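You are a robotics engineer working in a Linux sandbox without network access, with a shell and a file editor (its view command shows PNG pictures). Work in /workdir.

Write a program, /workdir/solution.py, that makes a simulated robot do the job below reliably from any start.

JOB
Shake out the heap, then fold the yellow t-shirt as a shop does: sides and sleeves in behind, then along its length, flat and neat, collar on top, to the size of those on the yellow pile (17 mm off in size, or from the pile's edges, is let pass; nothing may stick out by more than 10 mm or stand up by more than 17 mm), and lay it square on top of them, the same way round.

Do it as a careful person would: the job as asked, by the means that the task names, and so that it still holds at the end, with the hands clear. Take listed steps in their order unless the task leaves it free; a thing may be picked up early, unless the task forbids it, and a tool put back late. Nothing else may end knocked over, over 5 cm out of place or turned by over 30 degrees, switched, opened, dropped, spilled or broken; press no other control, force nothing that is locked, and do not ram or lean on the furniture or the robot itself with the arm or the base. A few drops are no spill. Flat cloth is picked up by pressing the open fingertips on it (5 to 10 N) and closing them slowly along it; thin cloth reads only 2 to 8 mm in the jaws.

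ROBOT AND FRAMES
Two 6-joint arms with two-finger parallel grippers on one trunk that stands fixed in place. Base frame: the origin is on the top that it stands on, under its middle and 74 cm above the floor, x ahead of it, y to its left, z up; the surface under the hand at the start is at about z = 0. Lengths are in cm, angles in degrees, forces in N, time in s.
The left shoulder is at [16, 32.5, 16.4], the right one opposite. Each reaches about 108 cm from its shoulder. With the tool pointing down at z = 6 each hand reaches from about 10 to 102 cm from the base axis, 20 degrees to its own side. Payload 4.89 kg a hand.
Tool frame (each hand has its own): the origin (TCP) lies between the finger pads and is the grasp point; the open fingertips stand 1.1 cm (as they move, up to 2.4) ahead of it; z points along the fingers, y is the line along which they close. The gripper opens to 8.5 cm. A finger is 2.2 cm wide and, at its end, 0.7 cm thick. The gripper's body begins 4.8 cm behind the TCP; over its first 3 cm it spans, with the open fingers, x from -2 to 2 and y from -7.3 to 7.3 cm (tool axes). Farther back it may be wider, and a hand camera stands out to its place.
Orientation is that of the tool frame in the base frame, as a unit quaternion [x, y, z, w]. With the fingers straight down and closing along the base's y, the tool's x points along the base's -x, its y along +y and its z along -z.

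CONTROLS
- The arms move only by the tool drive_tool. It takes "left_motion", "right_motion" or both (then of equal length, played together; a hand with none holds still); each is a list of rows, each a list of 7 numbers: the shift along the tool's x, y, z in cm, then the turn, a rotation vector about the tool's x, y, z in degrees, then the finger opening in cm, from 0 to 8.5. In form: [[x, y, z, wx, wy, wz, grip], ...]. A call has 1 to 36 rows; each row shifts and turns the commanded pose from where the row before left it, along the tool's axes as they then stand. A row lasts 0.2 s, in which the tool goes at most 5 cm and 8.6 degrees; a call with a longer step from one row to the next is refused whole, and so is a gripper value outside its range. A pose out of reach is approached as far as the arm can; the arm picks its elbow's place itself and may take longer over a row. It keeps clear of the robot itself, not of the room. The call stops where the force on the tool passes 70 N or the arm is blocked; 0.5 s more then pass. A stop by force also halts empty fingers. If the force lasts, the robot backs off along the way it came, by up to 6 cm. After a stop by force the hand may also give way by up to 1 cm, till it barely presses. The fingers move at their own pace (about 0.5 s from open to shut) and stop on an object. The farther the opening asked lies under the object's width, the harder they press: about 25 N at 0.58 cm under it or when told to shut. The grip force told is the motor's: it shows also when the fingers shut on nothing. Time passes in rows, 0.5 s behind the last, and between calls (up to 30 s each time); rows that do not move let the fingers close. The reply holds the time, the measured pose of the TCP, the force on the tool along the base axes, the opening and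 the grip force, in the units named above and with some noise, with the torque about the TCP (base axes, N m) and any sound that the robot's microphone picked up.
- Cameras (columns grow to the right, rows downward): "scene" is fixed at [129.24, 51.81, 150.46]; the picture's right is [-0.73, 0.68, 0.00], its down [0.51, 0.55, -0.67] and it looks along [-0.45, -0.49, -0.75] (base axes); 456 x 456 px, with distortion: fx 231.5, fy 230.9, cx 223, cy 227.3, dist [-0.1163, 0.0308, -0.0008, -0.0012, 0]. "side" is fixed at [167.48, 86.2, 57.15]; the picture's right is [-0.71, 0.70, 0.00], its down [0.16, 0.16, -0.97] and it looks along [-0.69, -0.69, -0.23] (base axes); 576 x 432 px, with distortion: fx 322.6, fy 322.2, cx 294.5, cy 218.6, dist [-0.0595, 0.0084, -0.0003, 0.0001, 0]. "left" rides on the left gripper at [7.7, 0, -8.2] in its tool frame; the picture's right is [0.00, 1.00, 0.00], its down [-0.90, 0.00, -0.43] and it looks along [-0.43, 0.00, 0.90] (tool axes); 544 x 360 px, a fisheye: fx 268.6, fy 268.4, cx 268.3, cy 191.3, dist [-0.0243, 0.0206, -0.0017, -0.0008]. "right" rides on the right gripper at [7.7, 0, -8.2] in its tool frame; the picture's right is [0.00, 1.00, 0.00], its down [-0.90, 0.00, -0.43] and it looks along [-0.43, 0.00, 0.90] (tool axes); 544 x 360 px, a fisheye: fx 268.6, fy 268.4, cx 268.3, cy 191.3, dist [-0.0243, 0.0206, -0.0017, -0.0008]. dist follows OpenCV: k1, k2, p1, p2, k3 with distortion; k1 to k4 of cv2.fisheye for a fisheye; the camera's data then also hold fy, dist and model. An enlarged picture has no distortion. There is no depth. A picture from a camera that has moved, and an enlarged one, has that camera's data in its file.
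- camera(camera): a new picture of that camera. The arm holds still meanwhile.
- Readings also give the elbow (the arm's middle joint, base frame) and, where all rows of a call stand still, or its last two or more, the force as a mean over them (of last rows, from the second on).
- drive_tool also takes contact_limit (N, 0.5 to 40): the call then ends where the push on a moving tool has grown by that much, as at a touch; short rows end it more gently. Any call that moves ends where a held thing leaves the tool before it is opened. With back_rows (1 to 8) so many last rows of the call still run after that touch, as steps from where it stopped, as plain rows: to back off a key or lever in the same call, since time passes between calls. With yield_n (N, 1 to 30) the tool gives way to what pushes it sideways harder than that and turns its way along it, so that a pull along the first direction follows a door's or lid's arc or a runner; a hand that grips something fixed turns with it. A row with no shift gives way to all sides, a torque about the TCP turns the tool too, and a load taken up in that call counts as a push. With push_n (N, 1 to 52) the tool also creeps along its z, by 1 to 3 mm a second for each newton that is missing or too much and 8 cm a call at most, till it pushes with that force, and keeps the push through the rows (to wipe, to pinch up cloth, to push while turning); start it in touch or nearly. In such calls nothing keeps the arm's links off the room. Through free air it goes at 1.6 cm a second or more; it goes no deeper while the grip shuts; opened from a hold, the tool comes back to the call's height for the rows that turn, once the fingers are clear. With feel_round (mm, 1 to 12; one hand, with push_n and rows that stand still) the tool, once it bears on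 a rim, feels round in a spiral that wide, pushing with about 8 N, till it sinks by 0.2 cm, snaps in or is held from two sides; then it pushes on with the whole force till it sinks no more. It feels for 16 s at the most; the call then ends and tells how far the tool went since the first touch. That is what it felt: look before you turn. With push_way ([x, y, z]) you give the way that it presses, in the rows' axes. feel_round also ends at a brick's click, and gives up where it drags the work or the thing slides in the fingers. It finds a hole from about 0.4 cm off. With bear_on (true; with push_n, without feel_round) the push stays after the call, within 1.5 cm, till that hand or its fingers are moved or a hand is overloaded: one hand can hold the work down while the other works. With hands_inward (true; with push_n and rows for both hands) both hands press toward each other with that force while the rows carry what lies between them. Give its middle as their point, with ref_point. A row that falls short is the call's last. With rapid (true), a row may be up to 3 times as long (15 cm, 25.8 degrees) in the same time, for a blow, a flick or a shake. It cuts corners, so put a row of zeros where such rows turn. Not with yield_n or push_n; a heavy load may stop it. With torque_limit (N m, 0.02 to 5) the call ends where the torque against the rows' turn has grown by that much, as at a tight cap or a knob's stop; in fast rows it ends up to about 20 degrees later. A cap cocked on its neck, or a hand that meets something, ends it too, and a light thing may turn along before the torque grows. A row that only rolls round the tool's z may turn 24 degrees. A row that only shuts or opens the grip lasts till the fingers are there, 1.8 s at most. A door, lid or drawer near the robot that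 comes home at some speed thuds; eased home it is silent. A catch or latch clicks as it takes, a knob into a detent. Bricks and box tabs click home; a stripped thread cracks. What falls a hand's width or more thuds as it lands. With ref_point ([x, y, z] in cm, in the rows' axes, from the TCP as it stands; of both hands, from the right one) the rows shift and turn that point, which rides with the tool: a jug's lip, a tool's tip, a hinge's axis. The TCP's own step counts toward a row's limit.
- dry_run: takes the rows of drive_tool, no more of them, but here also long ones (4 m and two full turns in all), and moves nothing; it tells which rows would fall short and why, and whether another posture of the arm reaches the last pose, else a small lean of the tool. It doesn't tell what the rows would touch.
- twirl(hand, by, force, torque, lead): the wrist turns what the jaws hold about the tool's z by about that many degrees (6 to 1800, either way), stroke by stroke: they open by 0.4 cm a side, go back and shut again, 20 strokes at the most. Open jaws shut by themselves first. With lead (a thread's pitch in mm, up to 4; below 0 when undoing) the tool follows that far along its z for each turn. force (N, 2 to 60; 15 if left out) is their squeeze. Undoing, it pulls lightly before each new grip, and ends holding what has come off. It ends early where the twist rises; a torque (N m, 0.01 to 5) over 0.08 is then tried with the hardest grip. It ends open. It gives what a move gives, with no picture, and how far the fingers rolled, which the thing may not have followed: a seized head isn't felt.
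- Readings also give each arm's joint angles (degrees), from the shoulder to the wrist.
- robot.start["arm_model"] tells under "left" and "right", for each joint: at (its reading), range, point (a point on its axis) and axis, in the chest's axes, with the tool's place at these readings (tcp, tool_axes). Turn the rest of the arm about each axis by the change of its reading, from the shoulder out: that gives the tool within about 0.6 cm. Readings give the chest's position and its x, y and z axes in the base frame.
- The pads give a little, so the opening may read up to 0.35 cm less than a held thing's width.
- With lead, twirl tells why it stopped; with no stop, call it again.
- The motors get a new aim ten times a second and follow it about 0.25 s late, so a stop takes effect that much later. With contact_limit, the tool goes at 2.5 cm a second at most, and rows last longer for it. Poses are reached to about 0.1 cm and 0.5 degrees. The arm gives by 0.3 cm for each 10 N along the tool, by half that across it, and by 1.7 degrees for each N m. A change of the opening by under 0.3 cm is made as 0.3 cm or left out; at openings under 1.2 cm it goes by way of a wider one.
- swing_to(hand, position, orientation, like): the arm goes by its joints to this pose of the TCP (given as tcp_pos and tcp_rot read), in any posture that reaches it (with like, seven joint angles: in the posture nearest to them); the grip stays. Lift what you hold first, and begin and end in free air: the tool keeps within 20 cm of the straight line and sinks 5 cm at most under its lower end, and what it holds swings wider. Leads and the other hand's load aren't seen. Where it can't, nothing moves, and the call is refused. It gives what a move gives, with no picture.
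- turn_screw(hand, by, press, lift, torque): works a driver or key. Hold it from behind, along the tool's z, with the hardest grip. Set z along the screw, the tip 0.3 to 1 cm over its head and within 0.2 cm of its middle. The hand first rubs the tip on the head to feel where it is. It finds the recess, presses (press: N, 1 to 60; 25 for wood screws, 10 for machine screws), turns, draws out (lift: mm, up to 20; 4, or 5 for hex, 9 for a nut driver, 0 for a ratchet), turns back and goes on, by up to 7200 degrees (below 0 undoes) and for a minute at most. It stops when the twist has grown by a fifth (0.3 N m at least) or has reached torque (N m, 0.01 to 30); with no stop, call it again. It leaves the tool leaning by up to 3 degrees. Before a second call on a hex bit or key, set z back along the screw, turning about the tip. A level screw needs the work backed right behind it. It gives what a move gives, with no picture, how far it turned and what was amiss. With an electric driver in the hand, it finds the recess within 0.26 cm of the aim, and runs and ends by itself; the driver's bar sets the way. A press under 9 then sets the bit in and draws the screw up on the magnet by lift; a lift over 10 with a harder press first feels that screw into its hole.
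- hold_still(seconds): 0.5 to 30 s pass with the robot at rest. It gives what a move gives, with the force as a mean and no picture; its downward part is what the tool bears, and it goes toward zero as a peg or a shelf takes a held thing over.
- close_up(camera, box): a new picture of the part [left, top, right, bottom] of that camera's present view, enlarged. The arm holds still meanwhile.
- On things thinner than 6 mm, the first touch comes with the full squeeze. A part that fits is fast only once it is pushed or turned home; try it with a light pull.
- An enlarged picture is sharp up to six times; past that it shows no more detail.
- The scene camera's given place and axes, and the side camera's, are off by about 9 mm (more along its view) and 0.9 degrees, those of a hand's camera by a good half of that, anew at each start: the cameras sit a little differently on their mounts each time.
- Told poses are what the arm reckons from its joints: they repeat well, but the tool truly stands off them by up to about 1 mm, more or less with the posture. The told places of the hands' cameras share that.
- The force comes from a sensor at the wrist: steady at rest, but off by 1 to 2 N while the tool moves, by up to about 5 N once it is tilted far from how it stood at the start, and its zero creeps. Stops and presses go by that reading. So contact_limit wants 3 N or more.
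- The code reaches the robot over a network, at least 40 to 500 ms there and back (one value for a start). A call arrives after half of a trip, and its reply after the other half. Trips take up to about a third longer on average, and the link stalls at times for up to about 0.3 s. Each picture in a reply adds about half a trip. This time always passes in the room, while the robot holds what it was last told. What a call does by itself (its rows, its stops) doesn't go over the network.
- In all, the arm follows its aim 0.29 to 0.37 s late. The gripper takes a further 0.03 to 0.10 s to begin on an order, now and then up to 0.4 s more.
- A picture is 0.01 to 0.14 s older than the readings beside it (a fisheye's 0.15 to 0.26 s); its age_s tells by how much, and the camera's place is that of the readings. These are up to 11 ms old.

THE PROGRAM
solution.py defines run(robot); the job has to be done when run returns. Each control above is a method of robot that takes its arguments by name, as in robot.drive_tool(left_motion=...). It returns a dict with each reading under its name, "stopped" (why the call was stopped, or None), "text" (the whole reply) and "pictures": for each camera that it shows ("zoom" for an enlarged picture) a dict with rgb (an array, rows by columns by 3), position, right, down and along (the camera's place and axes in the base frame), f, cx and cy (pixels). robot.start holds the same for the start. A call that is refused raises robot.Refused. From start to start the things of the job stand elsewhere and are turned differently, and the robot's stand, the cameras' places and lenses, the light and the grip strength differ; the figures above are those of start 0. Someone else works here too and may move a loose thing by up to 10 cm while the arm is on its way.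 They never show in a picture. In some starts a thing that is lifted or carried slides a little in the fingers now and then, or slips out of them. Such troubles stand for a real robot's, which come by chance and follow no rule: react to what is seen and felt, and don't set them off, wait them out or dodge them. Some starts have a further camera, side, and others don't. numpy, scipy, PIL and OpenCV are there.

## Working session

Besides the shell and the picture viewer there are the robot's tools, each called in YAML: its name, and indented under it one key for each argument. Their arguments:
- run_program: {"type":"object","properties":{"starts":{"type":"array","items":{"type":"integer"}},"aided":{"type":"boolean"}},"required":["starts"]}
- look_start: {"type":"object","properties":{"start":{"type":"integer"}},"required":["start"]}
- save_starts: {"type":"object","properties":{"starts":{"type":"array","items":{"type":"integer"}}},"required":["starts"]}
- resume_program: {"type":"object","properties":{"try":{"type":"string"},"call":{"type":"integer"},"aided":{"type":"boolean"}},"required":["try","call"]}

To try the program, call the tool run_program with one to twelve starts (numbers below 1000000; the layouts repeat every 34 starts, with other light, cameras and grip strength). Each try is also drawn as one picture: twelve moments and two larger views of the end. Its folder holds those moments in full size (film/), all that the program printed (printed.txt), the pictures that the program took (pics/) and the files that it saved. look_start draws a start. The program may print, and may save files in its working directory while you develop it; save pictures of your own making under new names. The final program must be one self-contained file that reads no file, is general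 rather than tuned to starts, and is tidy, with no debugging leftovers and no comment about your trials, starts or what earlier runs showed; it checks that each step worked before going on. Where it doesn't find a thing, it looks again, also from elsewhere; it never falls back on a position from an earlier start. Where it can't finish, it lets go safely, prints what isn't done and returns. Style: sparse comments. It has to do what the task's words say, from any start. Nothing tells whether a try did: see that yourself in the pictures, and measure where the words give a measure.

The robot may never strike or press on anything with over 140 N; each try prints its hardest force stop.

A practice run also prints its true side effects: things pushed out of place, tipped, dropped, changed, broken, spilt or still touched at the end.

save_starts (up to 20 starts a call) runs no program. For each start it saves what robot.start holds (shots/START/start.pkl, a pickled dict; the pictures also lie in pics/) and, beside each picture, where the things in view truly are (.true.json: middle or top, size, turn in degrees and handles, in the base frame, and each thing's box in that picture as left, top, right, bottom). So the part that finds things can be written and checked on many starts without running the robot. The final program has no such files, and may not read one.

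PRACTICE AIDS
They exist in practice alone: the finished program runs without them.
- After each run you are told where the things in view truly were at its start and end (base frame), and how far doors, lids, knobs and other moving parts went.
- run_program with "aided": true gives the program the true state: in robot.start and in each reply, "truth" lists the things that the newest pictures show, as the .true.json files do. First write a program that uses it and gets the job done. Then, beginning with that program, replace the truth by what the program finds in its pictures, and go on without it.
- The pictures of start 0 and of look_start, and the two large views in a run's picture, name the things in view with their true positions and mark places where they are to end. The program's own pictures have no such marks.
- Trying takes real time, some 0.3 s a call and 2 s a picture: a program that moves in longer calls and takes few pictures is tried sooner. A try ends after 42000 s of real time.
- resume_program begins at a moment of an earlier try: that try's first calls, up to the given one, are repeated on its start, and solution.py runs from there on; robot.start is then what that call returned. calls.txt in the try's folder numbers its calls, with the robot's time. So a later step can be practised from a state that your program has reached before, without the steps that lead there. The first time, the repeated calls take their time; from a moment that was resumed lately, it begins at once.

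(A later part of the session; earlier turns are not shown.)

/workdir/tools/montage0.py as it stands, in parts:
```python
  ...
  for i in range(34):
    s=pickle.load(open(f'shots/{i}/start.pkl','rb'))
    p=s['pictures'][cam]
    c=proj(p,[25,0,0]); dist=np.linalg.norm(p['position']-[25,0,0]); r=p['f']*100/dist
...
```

View /workdir/view/m_scene.png

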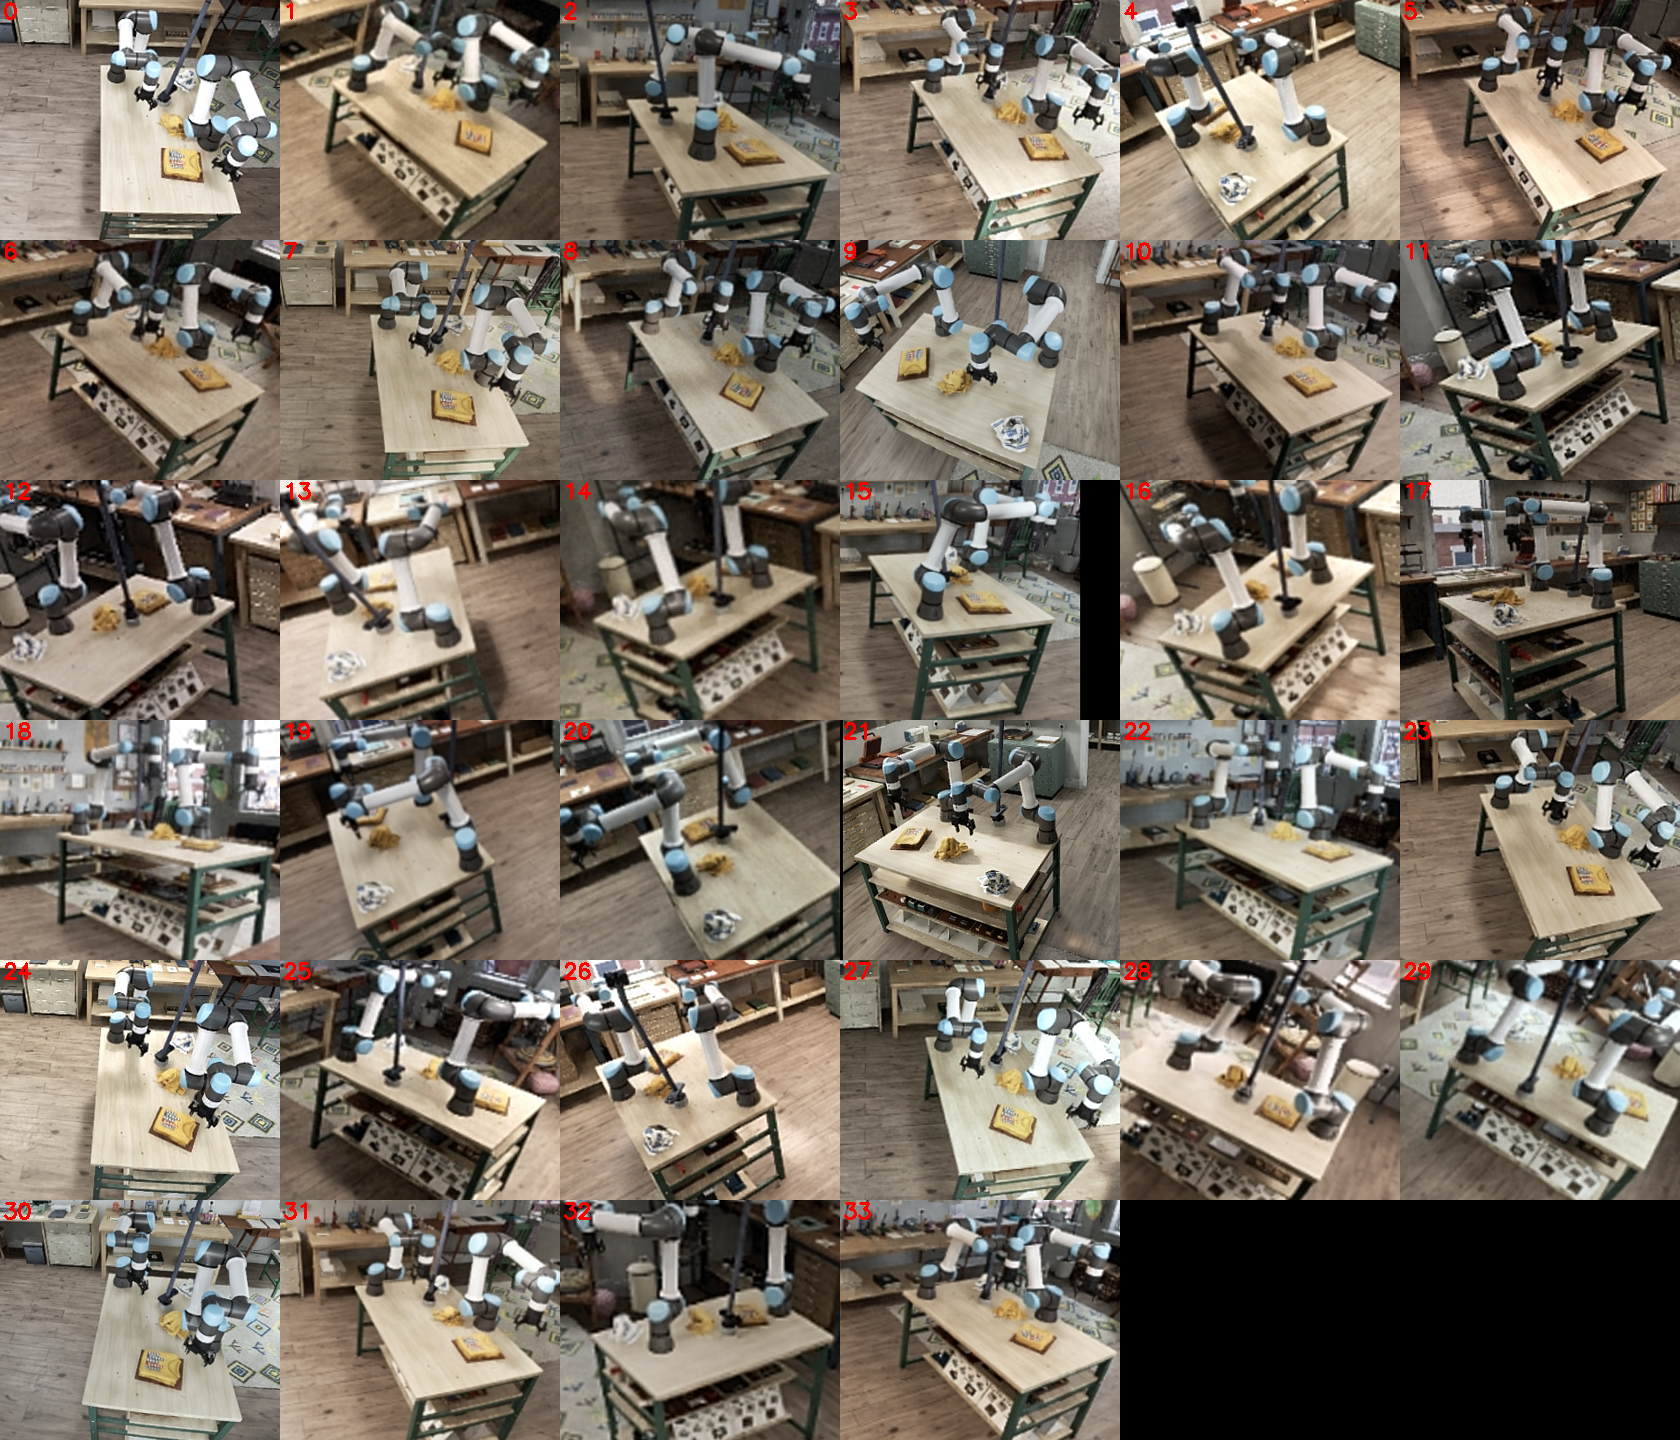

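```bash
cd /workdir; cat > tools/cam.py <<'E'
import numpy as np,cv2
def proj(p,P):
    d=np.asarray(P,float)-np.asarray(p['position'])
    x=d@np.asarray(p['right']);y=d@np.asarray(p['down']);z=d@np.asarray(p['along'])
    k=p.get('dist')
    if p.get('model')=='fisheye':
        r=np.hypot(x,y)+1e-9; th=np.arctan2(r,z)
        t2=th*th; td=th*(1+k[0]*t2+k[1]*t2**2+k[2]*t2**3+k[3]*t2**4)
        a,b=x/r*td,y/r*td; ok=th<1.25
    else:
        zz=np.where(z>1e-3,z,1e-3); a,b=x/zz,y/zz; r2=a*a+b*b; ok=(z>1e-3)&(r2<3)
        if k is not None:
            s=1+k[0]*r2+k[1]*r2*r2
            a,b=a*s+2*k[2]*a*b+k[3]*(r2+2*a*a), b*s+k[2]*(r2+2*b*b)+2*k[3]*a*b
    return np.stack([p['cx']+p['f']*a,p['cy']+p.get('fy',p['f'])*b],-1),ok
def top(p,x0,x1,y0,y1,res,z=0):
    xs=np.arange(x1,x0,-res);ys=np.arange(y1,y0,-res)
    X,Y=np.meshgrid(xs,ys,indexing='ij')
    uv,ok=proj(p,np.stack([X,Y,np.full_like(X,z)],-1))
    uv[~ok]=-10
    return cv2.remap(p['rgb'],uv[...,0].astype('f4'),uv[...,1].astype('f4'),cv2.INTER_LINEAR)
E
cat > tools/montage1.py <<'E'
import pickle,numpy as np,cv2,sys,json,glob
sys.path.insert(0,'tools');from cam import *
tiles=[]
for i in range(34):
    s=pickle.load(open(f'shots/{i}/start.pkl','rb'))
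    p=s['pictures']['scene']
    res=0.7
    t=top(p,-80,100,-100,100,res)
    def px(x,y): return (int((100-y)/res),int((100-x)/res))
    for q in [(6,42),(6,-42),(0,0)]: cv2.circle(t,px(*q),6,(255,0,0),1)
    cv2.putText(t,str(i),(3,18),0,0.7,(255,0,0),2)
    tiles.append(t)
tiles+= [np.zeros_like(t)]*2
im=np.vstack([np.hstack(tiles[r*6:r*6+6]) for r in range(6)])
cv2.imwrite(f'view/m_top.png',im[...,::-1])
for i in range(34):
    d={}
    for f in glob.glob(f'shots/{i}/pics/*.true.json'):
        for o in json.load(open(f))['things']:
            if o['name']=='folded yellow t-shirt' and o['centre'][2]<3: continue
            d[o['name'][:6]]=o['centre'][:2]+([o['yaw']] if 'yaw' in o else [])
    print(i,d.get('yellow'),d.get('folded'),d.get('fern p'),[k for k in d if k not in('yellow','folded','fern p','stock ')])
E
python3 tools/montage1.py
```

```text
0 [12.5, 18.5] [33.2, 38.7, 39.0] None []
1 [10.8, 17.6] [41.6, 32.8, 76.0] None []
2 [34.8, -10.1] [33.4, -47.1, -90.0] [51.4, 32.2] []
3 [10.8, 17.6] [34.2, 44.1, 33.0] None []
4 [10.8, 17.6] [34.4, 38.4, 60.0] None []
5 [10.8, 17.6] [31.2, 42.3, 55.0] None []
6 [10.8, 17.6] [34.6, 43.2, 31.0] None []
7 [10.8, 17.6] [41.6, 36.9, 33.0] None []
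8 [10.8, 17.6] [39.8, 30.9, 79.0] None []
9 [44.8, -10.1] [42.3, -44.8, -58.0] [61.4, 32.2] []
10 [10.8, 17.6] [42.1, 32.1, 47.0] None []
11 [34.8, -10.1] [34.0, -49.7, -85.0] [51.4, 32.2] []
12 [4.3, 15.7] [22.3, -8.0, -49.0] None []
13 [10.8, 17.6] [34.6, 38.0, 31.0] None []
14 [34.2, -11.9] [35.7, -50.1, -66.0] [51.4, 32.2] []
15 [4.3, 15.8] [28.2, -13.3, -52.0] None []
16 [34.8, -10.1] [37.0, -49.7, -111.0] [51.4, 32.2] []
17 [44.2, -11.9] [44.5, -43.7, -74.0] [61.4, 32.2] []
18 [10.8, 17.6] [41.3, 35.6, 62.0] None []
19 [44.2, -11.9] [47.6, -46.6, -117.0] [61.4, 32.2] []
20 [-3.6, 24.6] [17.5, -7.4, -45.0] None []
21 [44.2, -11.9] [42.7, -46.8, -71.0] [61.4, 32.2] []
22 [10.8, 17.6] [35.5, 41.9, 49.0] None []
23 [10.8, 17.6] [38.8, 36.9, 33.0] None []
24 [10.8, 17.6] [38.3, 40.6, 20.0] None []
25 [34.8, -10.1] [30.7, -48.8, -72.0] [51.4, 32.2] []
26 [10.8, 17.6] [41.9, 32.4, 70.0] None []
27 [10.8, 17.6] [41.7, 33.2, 13.0] None []
28 [14.8, 9.9] None [31.4, 52.2] []
29 [44.8, -10.1] [43.1, -48.0, -70.0] [61.4, 32.2] []
30 [10.8, 17.6] [43.6, 34.8, 36.0] None []
31 [12.5, 18.5] [34.5, 43.0, 42.0] None []
32 [14.8, 9.9] None [31.4, 52.2] []
33 [10.8, 17.6] [39.1, 31.7, 68.0] None []
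```

View /workdir/view/m_top.png

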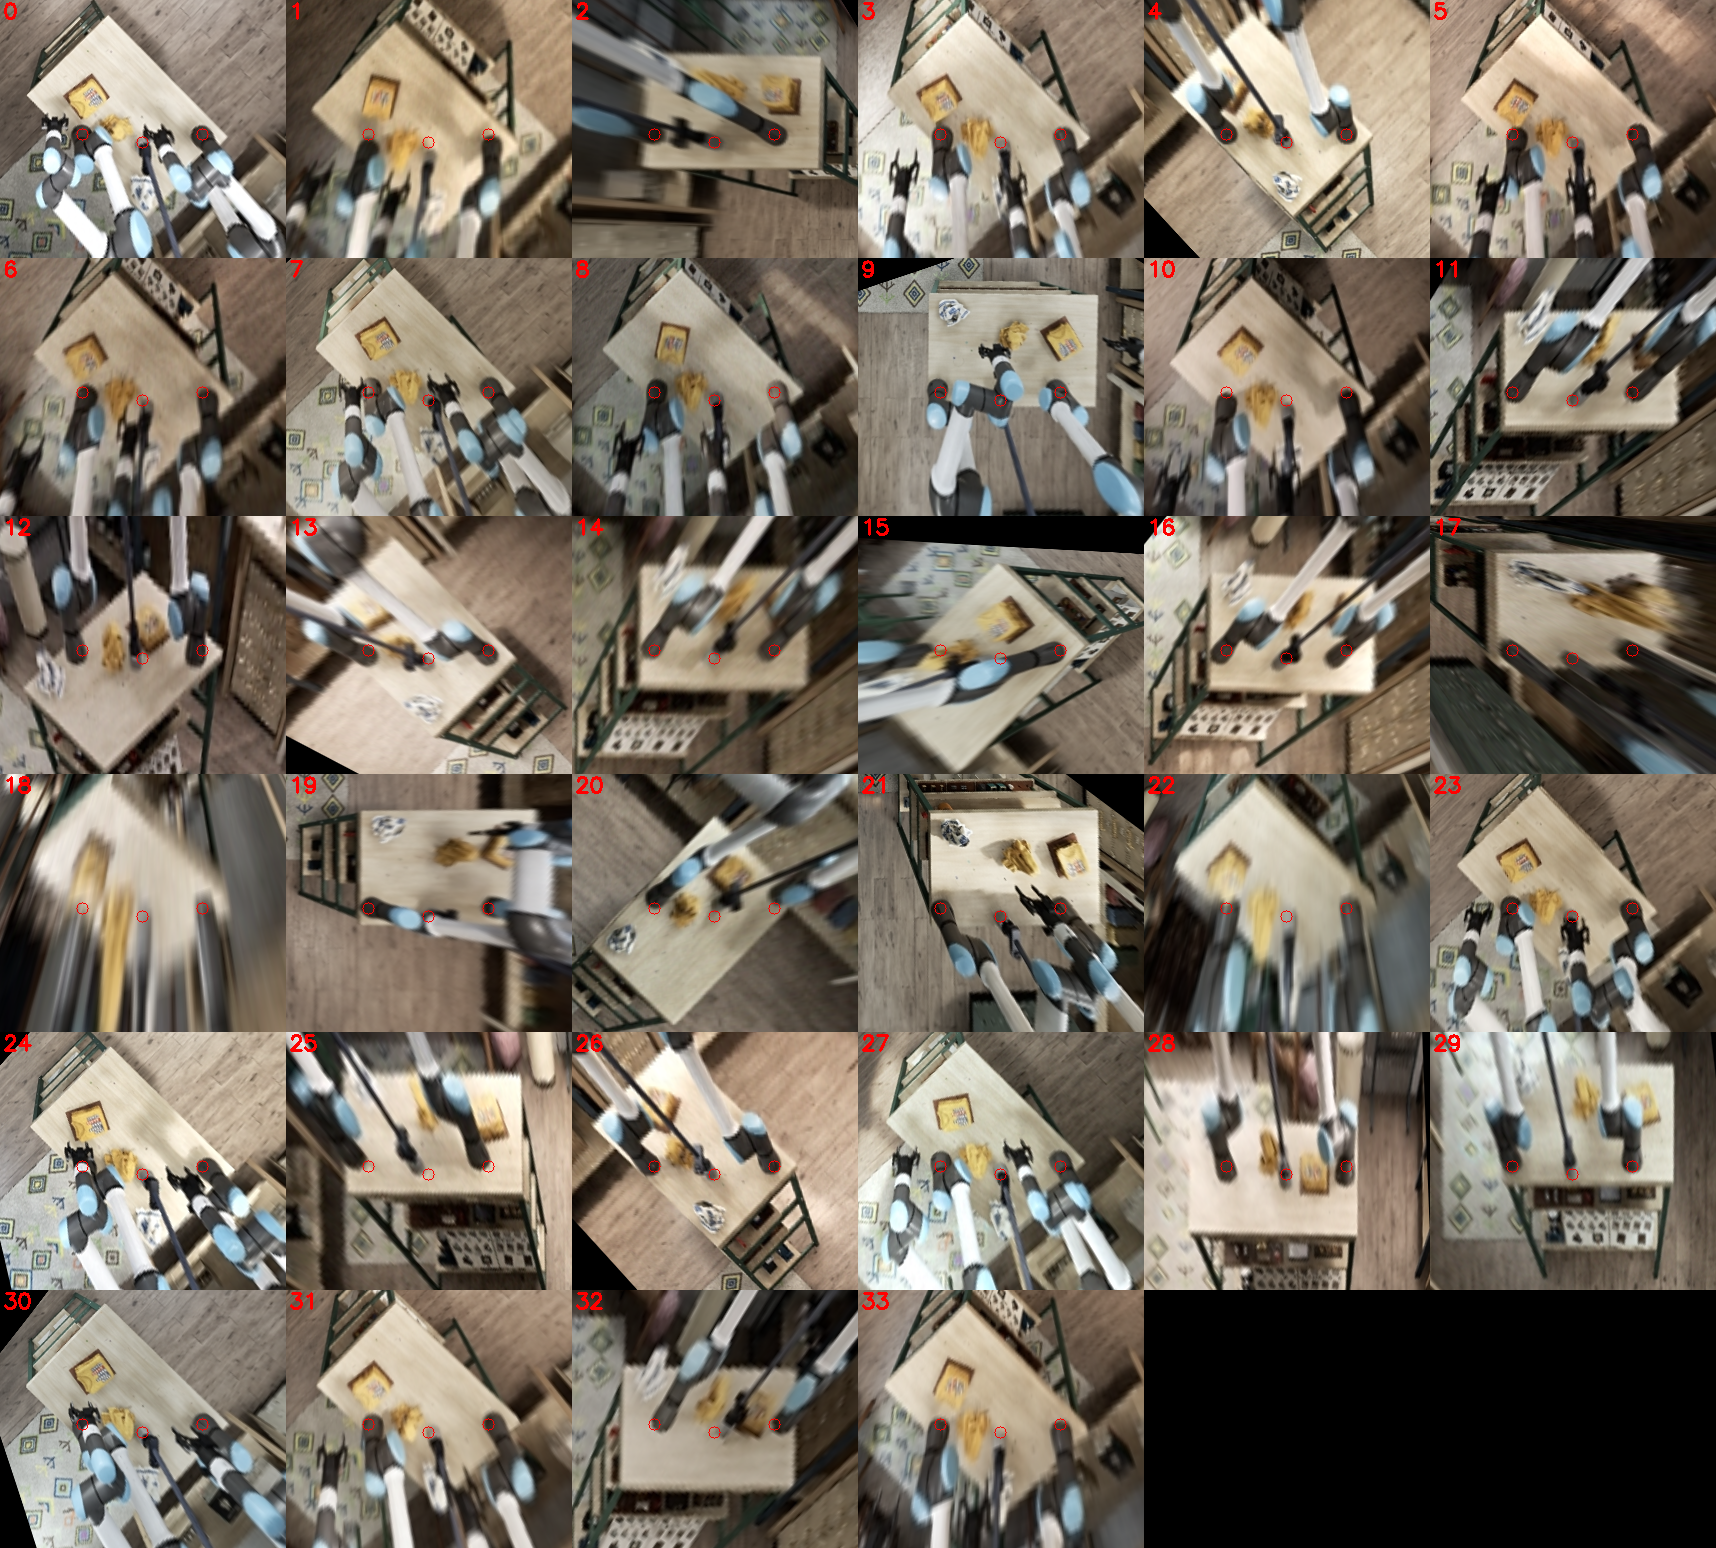

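```bash
cd /workdir; mkdir -p src exp; cat > src/base0.py <<'E'
import math, time, pickle
import numpy as np, cv2
from scipy.spatial.transform import Rotation as Rot, Slerp

HANDS = ("left", "right")
R0 = np.diag([-1.0, 1.0, -1.0])

def down(yaw=0.0, pitch=0.0, roll=0.0):
    return (Rot.from_euler("z", yaw, degrees=True).as_matrix() @ R0
            @ Rot.from_euler("yx", [pitch, roll], degrees=True).as_matrix())

class Bot:
    def __init__(s, robot):
        s.r = robot; s.last = robot.start; s.n = 0
        s.grip = {h: float(np.clip(robot.start[h + "_width"], 0, 8.5)) for h in HANDS}
        for h in HANDS:
            if s.grip[h] < 1.5: s.grip[h] = 0.0
        s.log = []
    def pos(s, h): return np.array(s.last[h + "_tcp_pos"], float)
    def rot(s, h): return Rot.from_quat(s.last[h + "_tcp_rot"]).as_matrix()
    def take(s, rep):
        if "left_tcp_pos" in rep: s.last = rep
        return rep
    def rows(s, h, poses):
        p, R = s.pos(h), s.rot(h); out = []
        for q, Q, g in poses:
            out.append([*(R.T @ (q - p)), *Rot.from_matrix(R.T @ Q).as_rotvec(degrees=True), g])
            p, R = q, Q
        return [[float(v) for v in r] for r in out]
    def plan(s, ways, step=4.5, turn=8.0):
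        n = max(len(w) for w in ways.values())
        cur = {h: (s.pos(h), s.rot(h), s.grip[h]) for h in ways}
        out = {h: [] for h in ways}
        for i in range(n):
            tg = {}; k = 1
            for h, w in ways.items():
                e = list(w[min(i, len(w) - 1)]) + [None] * 3
                q = cur[h][0] if e[0] is None else np.array(e[0], float)
                Q = cur[h][1] if e[1] is None else e[1]
                g = cur[h][2] if e[2] is None else e[2]
                tg[h] = (q, Q, g)
                a = np.degrees(Rot.from_matrix(cur[h][1].T @ Q).magnitude())
                k = max(k, math.ceil(np.linalg.norm(q - cur[h][0]) / step), math.ceil(a / turn), e[3] or 1)
            for h in ways:
                (p, R, f), (q, Q, g) = cur[h], tg[h]
                rv = Rot.from_matrix(R.T @ Q).as_rotvec()
                for j in range(1, k + 1):
                    t = j / k
                    out[h].append((p + t * (q - p), R @ Rot.from_rotvec(rv * t).as_matrix(), f + t * (g - f)))
                cur[h] = tg[h]
        return out
    def go(s, step=4.5, turn=8.0, left=None, right=None, **kw):
        ways = {h: w for h, w in (("left", left), ("right", right)) if w}
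        poses = s.plan(ways, step, turn)
        n = len(next(iter(poses.values())))
        rows = {h: s.rows(h, p) for h, p in poses.items()}
        for a in range(0, n, 36):
            rep = s.take(s.r.drive_tool(**{h + "_motion": rows[h][a:a + 36] for h in rows}, **kw))
            for h in rows: s.grip[h] = rows[h][min(n, a + 36) - 1][6]
            if rep["stopped"]:
                print("stopped", rep["stopped"]); break
        return rep
    def pic(s, cam, name=None, box=None):
        rep = s.take(s.r.camera(camera=cam) if box is None else s.r.close_up(camera=cam, box=box))
        p = rep["pictures"]["zoom" if box else cam]
        s.n += 1
        with open(f"p_{name or s.n}.pkl", "wb") as f: pickle.dump((p, {k: v for k, v in rep.items() if k != "pictures"}), f)
        return p
    def say(s, tag=""):
        L = s.last
        print(tag, "t=%.1f" % L["clock"], *[f"{h[0]}:{L[h+'_tcp_pos']} F{L[h+'_wrist_force']} w{L[h+'_width']}" for h in HANDS])
E
cat > exp/e1.py <<'E'
def run(robot):
    b=Bot(robot); t0=time.time()
    rep=b.go(left=[([50,-5,40],down(0,-25))],right=[([50,-45,40],down(0,-25))])
    print(rep['text']); print(list(rep), list(rep['pictures']))
    b.pic('left','a'); b.pic('right','b')
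    rep=robot.close_up(camera='right',box=[170,90,370,290]); print(rep['text']); print({k:(v if k!='rgb' else v.shape) for k,v in rep['pictures']['zoom'].items()})
    b.pic('left','c',[170,90,370,290])
    b.pic('scene','d',[150,120,330,300])
    print(robot.dry_run(left_motion=[[0,0,30,0,0,0,8],[100,0,0,0,0,0,8]]))
    print(time.time()-t0)
E
cat src/base0.py exp/e1.py > solution.py
```

```text
(no output)
```

run_program:
  starts: [9]
  aided: true

```text
start 9: the program ran to its end; ended at 6 s after 7 calls; force stops 0; side effects: none; picture: runs/003_start9/film.png
truly, at the start (base frame, cm): yellow t-shirt middle [44.8, -10.1, 3.2], its own corners (two of the hem, then the upper outer ends) [[36.9, -10.5, 0.1], [44.1, -9.6, 0.1], [49.7, -19.9, 0.1], [39.3, -2.4, 0.1]], the middle of its top edge [53.2, -12.3, 0.5], 20% lying open; folded yellow t-shirt middle [42.3, -44.8, 3.9], turned -58.0 degrees; fern print tea towel middle [61.4, 32.2, 2.9], its own corners [[50.6, 35.4, 0.1], [58.2, 25.8, 0.1], [64.9, 26.1, 0.1], [59.9, 41.2, 0.1]], 22% lying open; folded yellow t-shirt middle [42.6, -45.5, 1.8], turned -60.0 degrees; stock board middle [42.5, -45.0, 0.4], turned -59.0 degrees
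truly, at the end (base frame, cm): yellow t-shirt middle [44.8, -10.1, 3.2], its own corners (two of the hem, then the upper outer ends) [[36.9, -10.5, 0.1], [44.1, -9.6, 0.1], [49.7, -19.9, 0.1], [39.3, -2.4, 0.1]], the middle of its top edge [53.2, -12.3, 0.5], 20% lying open; folded yellow t-shirt middle [42.3, -44.8, 3.9], turned -58.0 degrees; folded yellow t-shirt middle [42.6, -45.5, 1.8], turned -60.0 degrees; stock board middle [42.5, -45.0, 0.4], turned -59.0 degrees
0, 78.8, 108.6, 105.9, 38.4]
left_elbow: [11.39, 36.41, 58.2]
right_tcp_pos: [49.96, -45.01, 39.98]
right_tcp_rot: [0.0, 0.977, -0.001, 0.215]
right_wrist_force: [-0.1, -0.5, -0.9]
right_torque: [0.04, -0.1, 0.01]
right_width: 8.51
right_finger_force: 0.1
right_joint angles: [-28.3, -23.8, 0.0, 109.6, 108.0, 78.6, -26.1]
right_elbow: [-8.82, -33.31, 55.29]
left joints allow a turn about the tool's z of: [210.0, -130.0]
right joints allow a turn about the tool's z of: [200.0, -140.0]
chest position: [-0.01, -0.0, 16.39]
chest axes: [[1.0, -0.0001, 0.0], [0.0001, 1.0, 0.0], [0.0, 0.0, 1.0]]
['stopped', 'text', 'clock', 'left_tcp_pos', 'left_tcp_rot', 'left_wrist_force', 'left_torque', 'left_width', 'left_finger_force', 'left_joint angles', 'left_elbow', 'right_tcp_pos', 'right_tcp_rot', 'right_wrist_force', 'right_torque', 'right_width', 'right_finger_force', 'right_joint angles', 'right_elbow', "left joints allow a turn about the tool's z of", "right joints allow a turn about the tool's z of", 'chest position', 'chest axes', 'truth', 'pictures'] []
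2.44 times; it has an f, cx and cy of its own
{'position': array([ 39.67, -45.05,  44.2 ]), 'right': array([-0.0017,  1.    , -0.0027]), 'down': array([0.6395, 0.0032, 0.7689]), 'along': array([ 7.689e-01, -4.000e-04, -6.395e-01]), 'f': 655.8, 'cx': 266.7, 'cy': 275.6, 'age_s': 0.23, 'rgb': (544, 544, 3)}
{'stopped': None, 'text': "left hand would fall short: row 2 (row 2: the arm would meet the robot's body; short by 50.6 cm and 0.0 degrees; another posture of the arm reaches the last pose)", 'left hand would fall short': "row 2 (row 2: the arm would meet the robot's body; short by 50.6 cm and 0.0 degrees; another posture of the arm reaches the last pose)", 'truth': [{'name': 'yellow t-shirt', 'centre': [44.8, -10.1, 3.2], 'corners': [[54.6, -14.5, 0.2], [37.7, -0.1, 0.4], [34.7, -5.0, 0.4], [49.6, -21.8, 0.8]], 'top_z': 11.1, 'own_corners': [[36.9, -10.5, 0.1], [44.1, -9.6, 0.1], [49.7, -19.9, 0.1], [39.3, -2.4, 0.1]], 'lies_open': 0.2, 'neck': [53.2, -12.3, 0.5]}, {'name': 'folded yellow t-shirt', 'centre': [42.3, -44.8, 3.9], 'size': [18.9, 22.9, 2.1], 'yaw': -58.0, 'tilt': 0, 'foot_top_z': [2.9, 5.0]}, {'name': 'folded yellow t-shirt', 'centre': [42.6, -45.5, 1.8], 'size': [18.9, 22.9, 2.1], 'yaw': -60.0, 'tilt': 0, 'foot_top_z': [0.6, 3.0]}, {'name': 'stock board', 'centre': [42.5, -45.0, 0.4], 'size': [21.0, 25.5, 0.8], 'yaw': -59.0, 'tilt': 0, 'foot_top_z': [0.0, 0.8]}], 'pictures': {}}
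27.13046169281006
```

```bash
cd /workdir; ls -R runs | head -60; cat runs/003_start9/calls.txt; head -30 runs/003_start9/printed.txt; ls
```

```text
runs:
003_start9

runs/003_start9:
calls.txt
film
film.png
p_a.pkl
p_b.pkl
p_c.pkl
p_d.pkl
pics
printed.txt
solution.py

runs/003_start9/film:
00_0s.png
01_0s.png
02_0s.png
03_5s.png
04_5s.png
05_5s.png
06_5s.png
07_5s.png
08_5s.png
09_6s.png
10_6s.png
11_6s.png

runs/003_start9/pics:
000_left.json
000_left.png
000_right.json
000_right.png
000_scene.json
000_scene.png
000_side.json
000_side.png
002_left.json
002_left.png
003_right.json
003_right.png
004_zoom.json
004_zoom.png
005_zoom.json
005_zoom.png
006_zoom.json
006_zoom.png
1 2.1 s drive_tool
2 2.5 s camera
3 3.0 s camera
4 3.6 s close_up
5 4.2 s close_up
6 4.8 s close_up
7 5.4 s dry_run
clock: 2.1
left_tcp_pos: [50.01, -5.03, 40.01]
left_tcp_rot: [-0.002, 0.977, 0.0, 0.215]
left_wrist_force: [0.2, -0.2, 0.1]
left_torque: [-0.05, 0.04, -0.02]
left_width: 8.51
left_finger_force: 0.0
left_joint angles: [40.9, 10.5, 0.0, 78.8, 108.6, 105.9, 38.4]
left_elbow: [11.39, 36.41, 58.2]
right_tcp_pos: [49.96, -45.01, 39.98]
right_tcp_rot: [0.0, 0.977, -0.001, 0.215]
right_wrist_force: [-0.1, -0.5, -0.9]
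right_torque: [0.04, -0.1, 0.01]
right_width: 8.51
right_finger_force: 0.1
right_joint angles: [-28.3, -23.8, 0.0, 109.6, 108.0, 78.6, -26.1]
right_elbow: [-8.82, -33.31, 55.29]
left joints allow a turn about the tool's z of: [210.0, -130.0]
right joints allow a turn about the tool's z of: [200.0, -140.0]
chest position: [-0.01, -0.0, 16.39]
chest axes: [[1.0, -0.0001, 0.0], [0.0001, 1.0, 0.0], [0.0, 0.0, 1.0]]
['stopped', 'text', 'clock', 'left_tcp_pos', 'left_tcp_rot', 'left_wrist_force', 'left_torque', 'left_width', 'left_finger_force', 'left_joint angles', 'left_elbow', 'right_tcp_pos', 'right_tcp_rot', 'right_wrist_force', 'right_torque', 'right_width', 'right_finger_force', 'right_joint angles', 'right_elbow', "left joints allow a turn about the tool's z of", "right joints allow a turn about the tool's z of", 'chest position', 'chest axes', 'truth', 'pictures'] []
2.44 times; it has an f, cx and cy of its own
{'position': array([ 39.67, -45.05,  44.2 ]), 'right': array([-0.0017,  1.    , -0.0027]), 'down': array([0.6395, 0.0032, 0.7689]), 'along': array([ 7.689e-01, -4.000e-04, -6.395e-01]), 'f': 655.8, 'cx': 266.7, 'cy': 275.6, 'age_s': 0.23, 'rgb': (544, 544, 3)}
{'stopped': None, 'text': "left hand would fall short: row 2 (row 2: the arm would meet the robot's body; short by 50.6 cm and 0.0 degrees; another posture of the arm reaches the last pose)", 'left hand would fall short': "row 2 (row 2: the arm would meet the robot's body; short by 50.6 cm and 0.0 degrees; another posture of the arm reaches the last pose)", 'truth': [{'name': 'yellow t-shirt', 'centre': [44.8, -10.1, 3.2], 'corners': [[54.6, -14.5, 0.2], [37.7, -0.1, 0.4], [34.7, -5.0, 0.4], [49.6, -21.8, 0.8]], 'top_z': 11.1, 'own_corners': [[36.9, -10.5, 0.1], [44.1, -9.6, 0.1], [49.7, -19.9, 0.1], [39.3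, -2.4, 0.1]], 'lies_open': 0.2, 'neck': [53.2, -12.3, 0.5]}, {'name': 'folded yellow t-shirt', 'centre': [42.3, -44.8, 3.9], 'size': [18.9, 22.9, 2.1], 'yaw': -58.0, 'tilt': 0, 'foot_top_z': [2.9, 5.0]}, {'name': 'folded yellow t-shirt', 'centre': [42.6, -45.5, 1.8], 'size': [18.9, 22.9, 2.1], 'yaw': -60.0, 'tilt': 0, 'foot_top_z': [0.6, 3.0]}, {'name': 'stock board', 'centre': [42.5, -45.0, 0.4], 'size': [21.0, 25.5, 0.8], 'yaw': -59.0, 'tilt': 0, 'foot_top_z': [0.0, 0.8]}], 'pictures': {}}
27.13046169281006
exp
pics
runs
shots
solution.py
src
start0
tools
view
```

View /workdir/runs/003_start9/film.png

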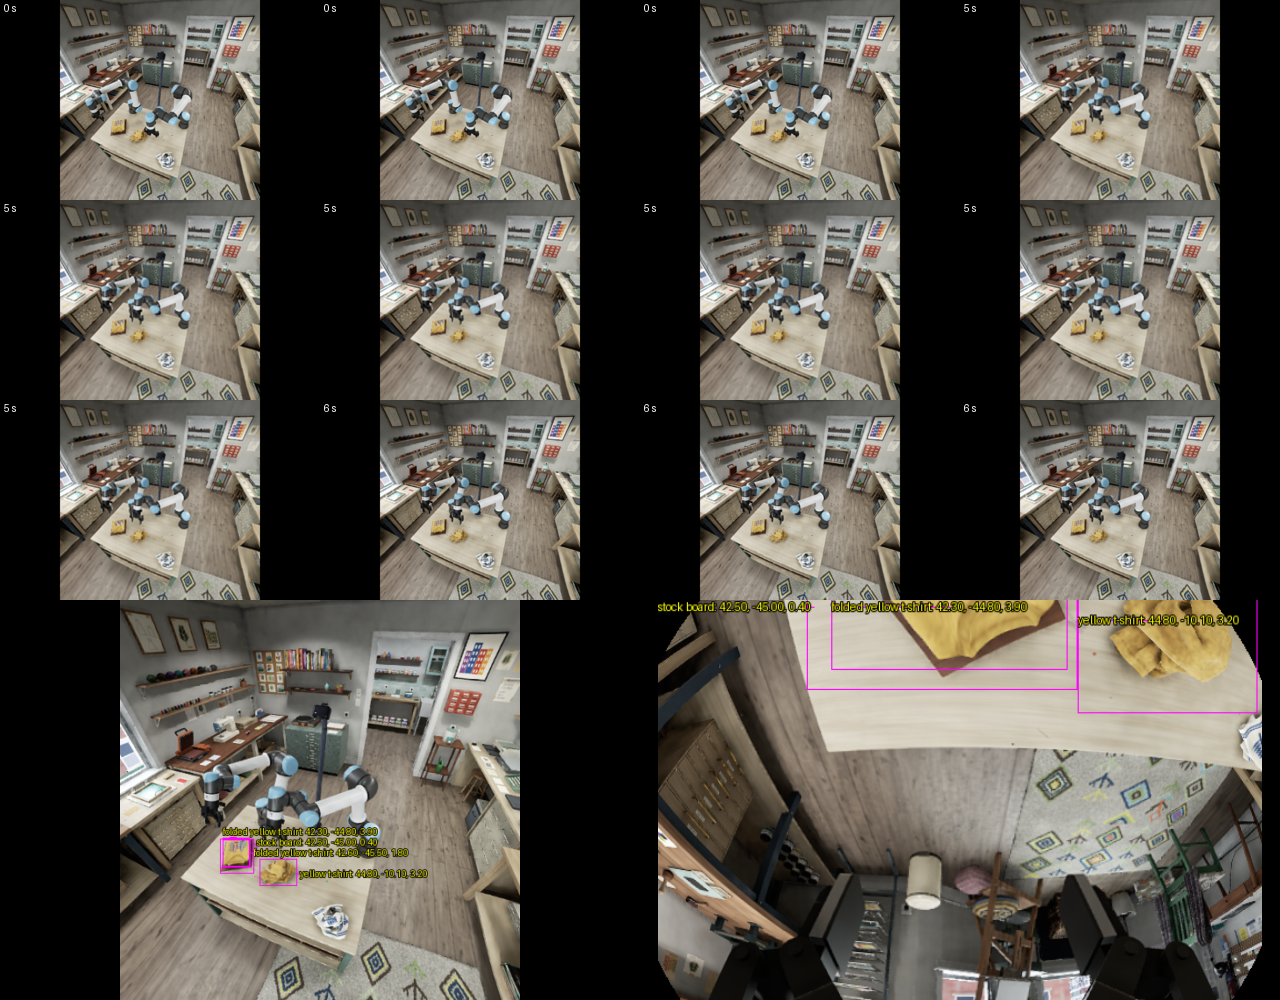

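```bash
cd /workdir; cat > exp/e2.py <<'E'
def run(robot):
    b=Bot(robot); t0=time.time()
    def T(tag):
        b.say(tag+" real %.1f"%(time.time()-t0))
    b.go(left=[([50,-8,36],down(0,25))],right=[([46,-45,36],down(0,25))]); T('mv')
    b.pic('right','pile',[180,100,360,280]); T('pic')
    b.pic('left','heap',[180,100,360,280]); T('pic')
    b.go(left=[([45,-10,15],down(0),8.5),([45,-10,4],down(0),8.5),(None,None,0,4)],right=[([50,-50,36],down(0))]); T('grasp')
    b.go(left=[([45,-10,62],down(0))]); T('lift')
    robot.hold_still(seconds=2); T('hold')
    print(b.last['truth'][0])
    b.pic('scene','s',[150,120,330,300]); T('pic')
    b.pic('side','s2'); T('pic')
E
cat src/base0.py exp/e2.py > solution.py
```

```text
(no output)
```

run_program:
  starts: [9]
  aided: true

```text
start 9: the program ran to its end; ended at 17 s after 8 calls; force stops 0; side effects: kid tee is still touched; picture: runs/004_start9/film.png
truly, at the start (base frame, cm): yellow t-shirt middle [44.8, -10.1, 3.2], its own corners (two of the hem, then the upper outer ends) [[36.9, -10.5, 0.1], [44.1, -9.6, 0.1], [49.7, -19.9, 0.1], [39.3, -2.4, 0.1]], the middle of its top edge [53.2, -12.3, 0.5], 20% lying open; folded yellow t-shirt middle [42.3, -44.8, 3.9], turned -58.0 degrees; fern print tea towel middle [61.4, 32.2, 2.9], its own corners [[50.6, 35.4, 0.1], [58.2, 25.8, 0.1], [64.9, 26.1, 0.1], [59.9, 41.2, 0.1]], 22% lying open; folded yellow t-shirt middle [42.6, -45.5, 1.8], turned -60.0 degrees; stock board middle [42.5, -45.0, 0.4], turned -59.0 degrees
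truly, at the end (base frame, cm): yellow t-shirt middle [44.5, -10.0, 49.3], its own corners (two of the hem, then the upper outer ends) [[36.6, -12.5, 43.7], [43.9, -10.8, 49.1], [48.9, -16.7, 46.1], [38.8, -6.9, 33.5]], the middle of its top edge [54.3, -10.4, 46.5], 14% lying open; folded yellow t-shirt middle [42.3, -44.8, 3.9], turned -58.0 degrees; folded yellow t-shirt middle [42.6, -45.5, 1.8], turned -60.0 degrees; stock board middle [42.5, -45.0, 0.4], turned -59.0 degrees
mv real 4.4 t=1.9 l:[49.92, -8.03, 35.99] F[-0.1, 0.7, -0.7] w8.51 r:[46.05, -44.99, 36.04] F[1.2, 0.4, 0.6] w8.51
pic real 8.4 t=1.9 l:[49.92, -8.03, 35.99] F[-0.1, 0.7, -0.7] w8.51 r:[46.05, -44.99, 36.04] F[1.2, 0.4, 0.6] w8.51
pic real 11.7 t=1.9 l:[49.92, -8.03, 35.99] F[-0.1, 0.7, -0.7] w8.51 r:[46.05, -44.99, 36.04] F[1.2, 0.4, 0.6] w8.51
grasp real 143.7 t=8.8 l:[44.85, -10.16, 4.2] F[0.8, 1.3, 4.2] w1.32 r:[49.97, -50.03, 36.01] F[0.3, -0.3, -0.1] w8.51
lift real 259.2 t=12.3 l:[45.09, -9.77, 54.02] F[-0.1, 0.4, -0.6] w1.32 r:[49.97, -50.0, 36.0] F[0.6, -0.3, 0.0] w8.51
hold real 333.2 t=12.3 l:[45.09, -9.77, 54.02] F[-0.1, 0.4, -0.6] w1.32 r:[49.97, -50.0, 36.0] F[0.6, -0.3, 0.0] w8.51
{'name': 'yellow t-shirt', 'centre': [44.5, -10.0, 49.3], 'corners': [[54.5, -8.4, 49.6], [33.0, -7.4, 40.9], [36.1, -15.0, 46.4], [50.3, -17.1, 46.3]], 'top_z': 57.6, 'own_corners': [[36.6, -12.5, 43.7], [43.9, -10.8, 49.1], [49.0, -16.6, 45.9], [38.8, -6.8, 33.5]], 'lies_open': 0.14, 'neck': [54.3, -10.1, 46.5]}
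pic real 349.3 t=12.3 l:[45.09, -9.77, 54.02] F[-0.1, 0.4, -0.6] w1.32 r:[49.97, -50.0, 36.0] F[0.6, -0.3, 0.0] w8.51
pic real 366.9 t=12.3 l:[45.09, -9.77, 54.02] F[-0.1, 0.4, -0.6] w1.32 r:[49.97, -50.0, 36.0] F[0.6, -0.3, 0.0] w8.51
```

```bash
cd /workdir; cat runs/004_start9/calls.txt; cat > tools/grid.py <<'E'
import sys,cv2,numpy as np,glob
out=sys.argv[1]; cols=int(sys.argv[2]); size=int(sys.argv[3]); fs=sys.argv[4:]
tiles=[]
for f in fs:
    im=cv2.imread(f); s=size/max(im.shape[:2]); im=cv2.resize(im,None,fx=s,fy=s,interpolation=cv2.INTER_AREA if s<1 else cv2.INTER_CUBIC)
    t=np.zeros((size,size,3),'u1'); t[:im.shape[0],:im.shape[1]]=im[:size,:size]
    cv2.putText(t,'/'.join(f.split('/')[1:2]+f.split('/')[-1:])[:-4],(3,14),0,0.45,(0,0,255),1); tiles.append(t)
while len(tiles)%cols: tiles.append(np.zeros_like(t))
cv2.imwrite(out,np.vstack([np.hstack(tiles[i:i+cols]) for i in range(0,len(tiles),cols)]))
E
ls runs/004_start9/pics; python3 tools/grid.py view/g.png 2 700 $(ls runs/004_start9/pics/*.png | grep -v 000_)
```

```text
1 1.9 s drive_tool
2 2.4 s close_up
3 3.0 s close_up
4 8.8 s drive_tool
5 12.3 s drive_tool
6 15.2 s hold_still
7 15.6 s close_up
8 16.2 s camera
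000_left.json
000_left.png
000_right.json
000_right.png
000_scene.json
000_scene.png
000_side.json
000_side.png
002_zoom.json
002_zoom.png
003_zoom.json
003_zoom.png
009_zoom.json
009_zoom.png
010_side.json
010_side.png
```

View /workdir/view/g.png

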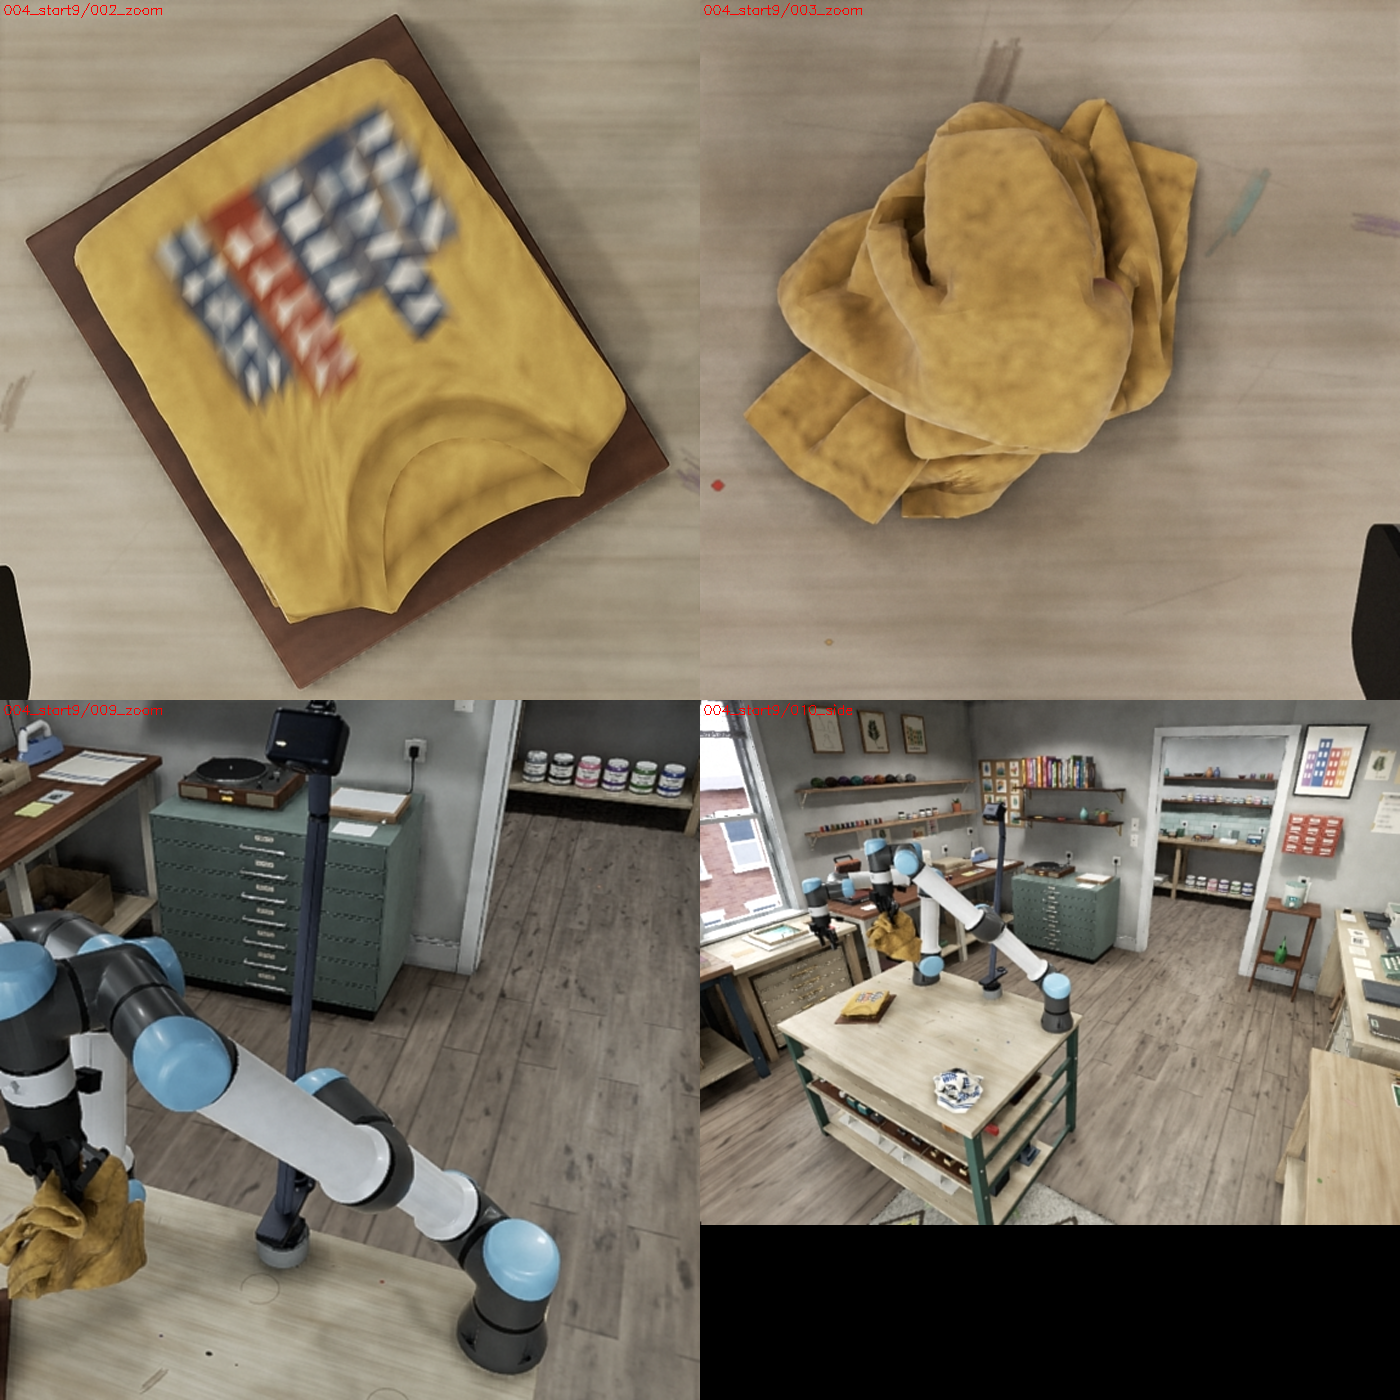

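```bash
cd /workdir; cat > exp/e3.py <<'E'
def run(robot):
    b=Bot(robot); t0=time.time()
    def T(tag):
        b.say(tag+" real %.1f"%(time.time()-t0))
        for t in b.last.get('truth',[]):
            if t['name']=='yellow t-shirt': print('    ',t['own_corners'],t['neck'],t['lies_open'])
    print('wall',time.time())
    sh=[t for t in robot.start['truth'] if t['name']=='yellow t-shirt'][0]
    oc=np.array(sh['own_corners']); c=np.array(sh['centre'])
    key=round(robot.start['left_tcp_pos'][1])
    def look(tag):
        for cam in ('scene','side'):
            p=robot.start['pictures'][cam]
            d=np.array([45,0,35.])-p['position']; z=d@p['along']
            u=p['cx']+p['f']*(d@p['right'])/z; v=p['cy']+p['f']*(d@p['down'])/z; r=p['f']*48/z
            b.pic(cam,tag+cam,[int(u-r),int(v-r),int(u+r),int(v+r)])
    def inward(p,k=1.5):
        d=(c-p)[:2]; d/=np.linalg.norm(d); return np.array([*(p[:2]+k*d),0.])
    if key in (14,10):
        A,B=sorted([oc[2],oc[3]],key=lambda p:-p[1])
        A=inward(A);B=inward(B); up=np.array([0,0,1.])
        b.go(left=[(A+14*up,down(0,0,0),4)],right=[(B+[0,-20,20],down(0),4)]);T('above')
        b.go(left=[(A+3*up,)]);T('near')
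        rep=b.go(left=[(None,None,None,3),(None,None,0,5)],push_n=7);T('pinch'); print(rep['text'][:300])
        b.go(left=[(A+[0,0,5],),(A+[0,12,10],)],right=[(B+[0,-10,14],),(B+14*up,)]);T('pull')
        b.go(right=[(B+3*up,)]);T('near')
        rep=b.go(right=[(None,None,None,3),(None,None,0,5)],push_n=7);T('pinch')
        b.go(left=[([45,20,25],),([45,25,52],)],right=[([45,-20,25],),([45,-25,52],)]);T('lift')
        look('a');T('look')
    elif key==6:
        top=c.copy(); top[2]=9.5
        b.go(left=[(top+[0,0,10],down(0),5),(top,),(None,None,0,3)]);T('grasp')
        b.go(left=[([45,0,35],down(0)),([50,0,58],down(0,-30))]);T('lift')
        look('a')
        b.go(step=14,left=[([50,0,46],),(None,),([50,0,58],),(None,)]*2,rapid=True);T('shake')
        look('b')
    else:
        A=inward(oc[2]); up=np.array([0,0,1.])
        b.go(left=[(A+14*up,down(0),4),(A+2.3*up,),(None,None,0,4)]);T('grasp')
        b.go(left=[([45,5,35],down(0)),([50,10,66],down(0,-45))]);T('lift')
        look('a')
    print('wall',time.time())
E
cat src/base0.py exp/e3.py > solution.py
```

```text
(no output)
```

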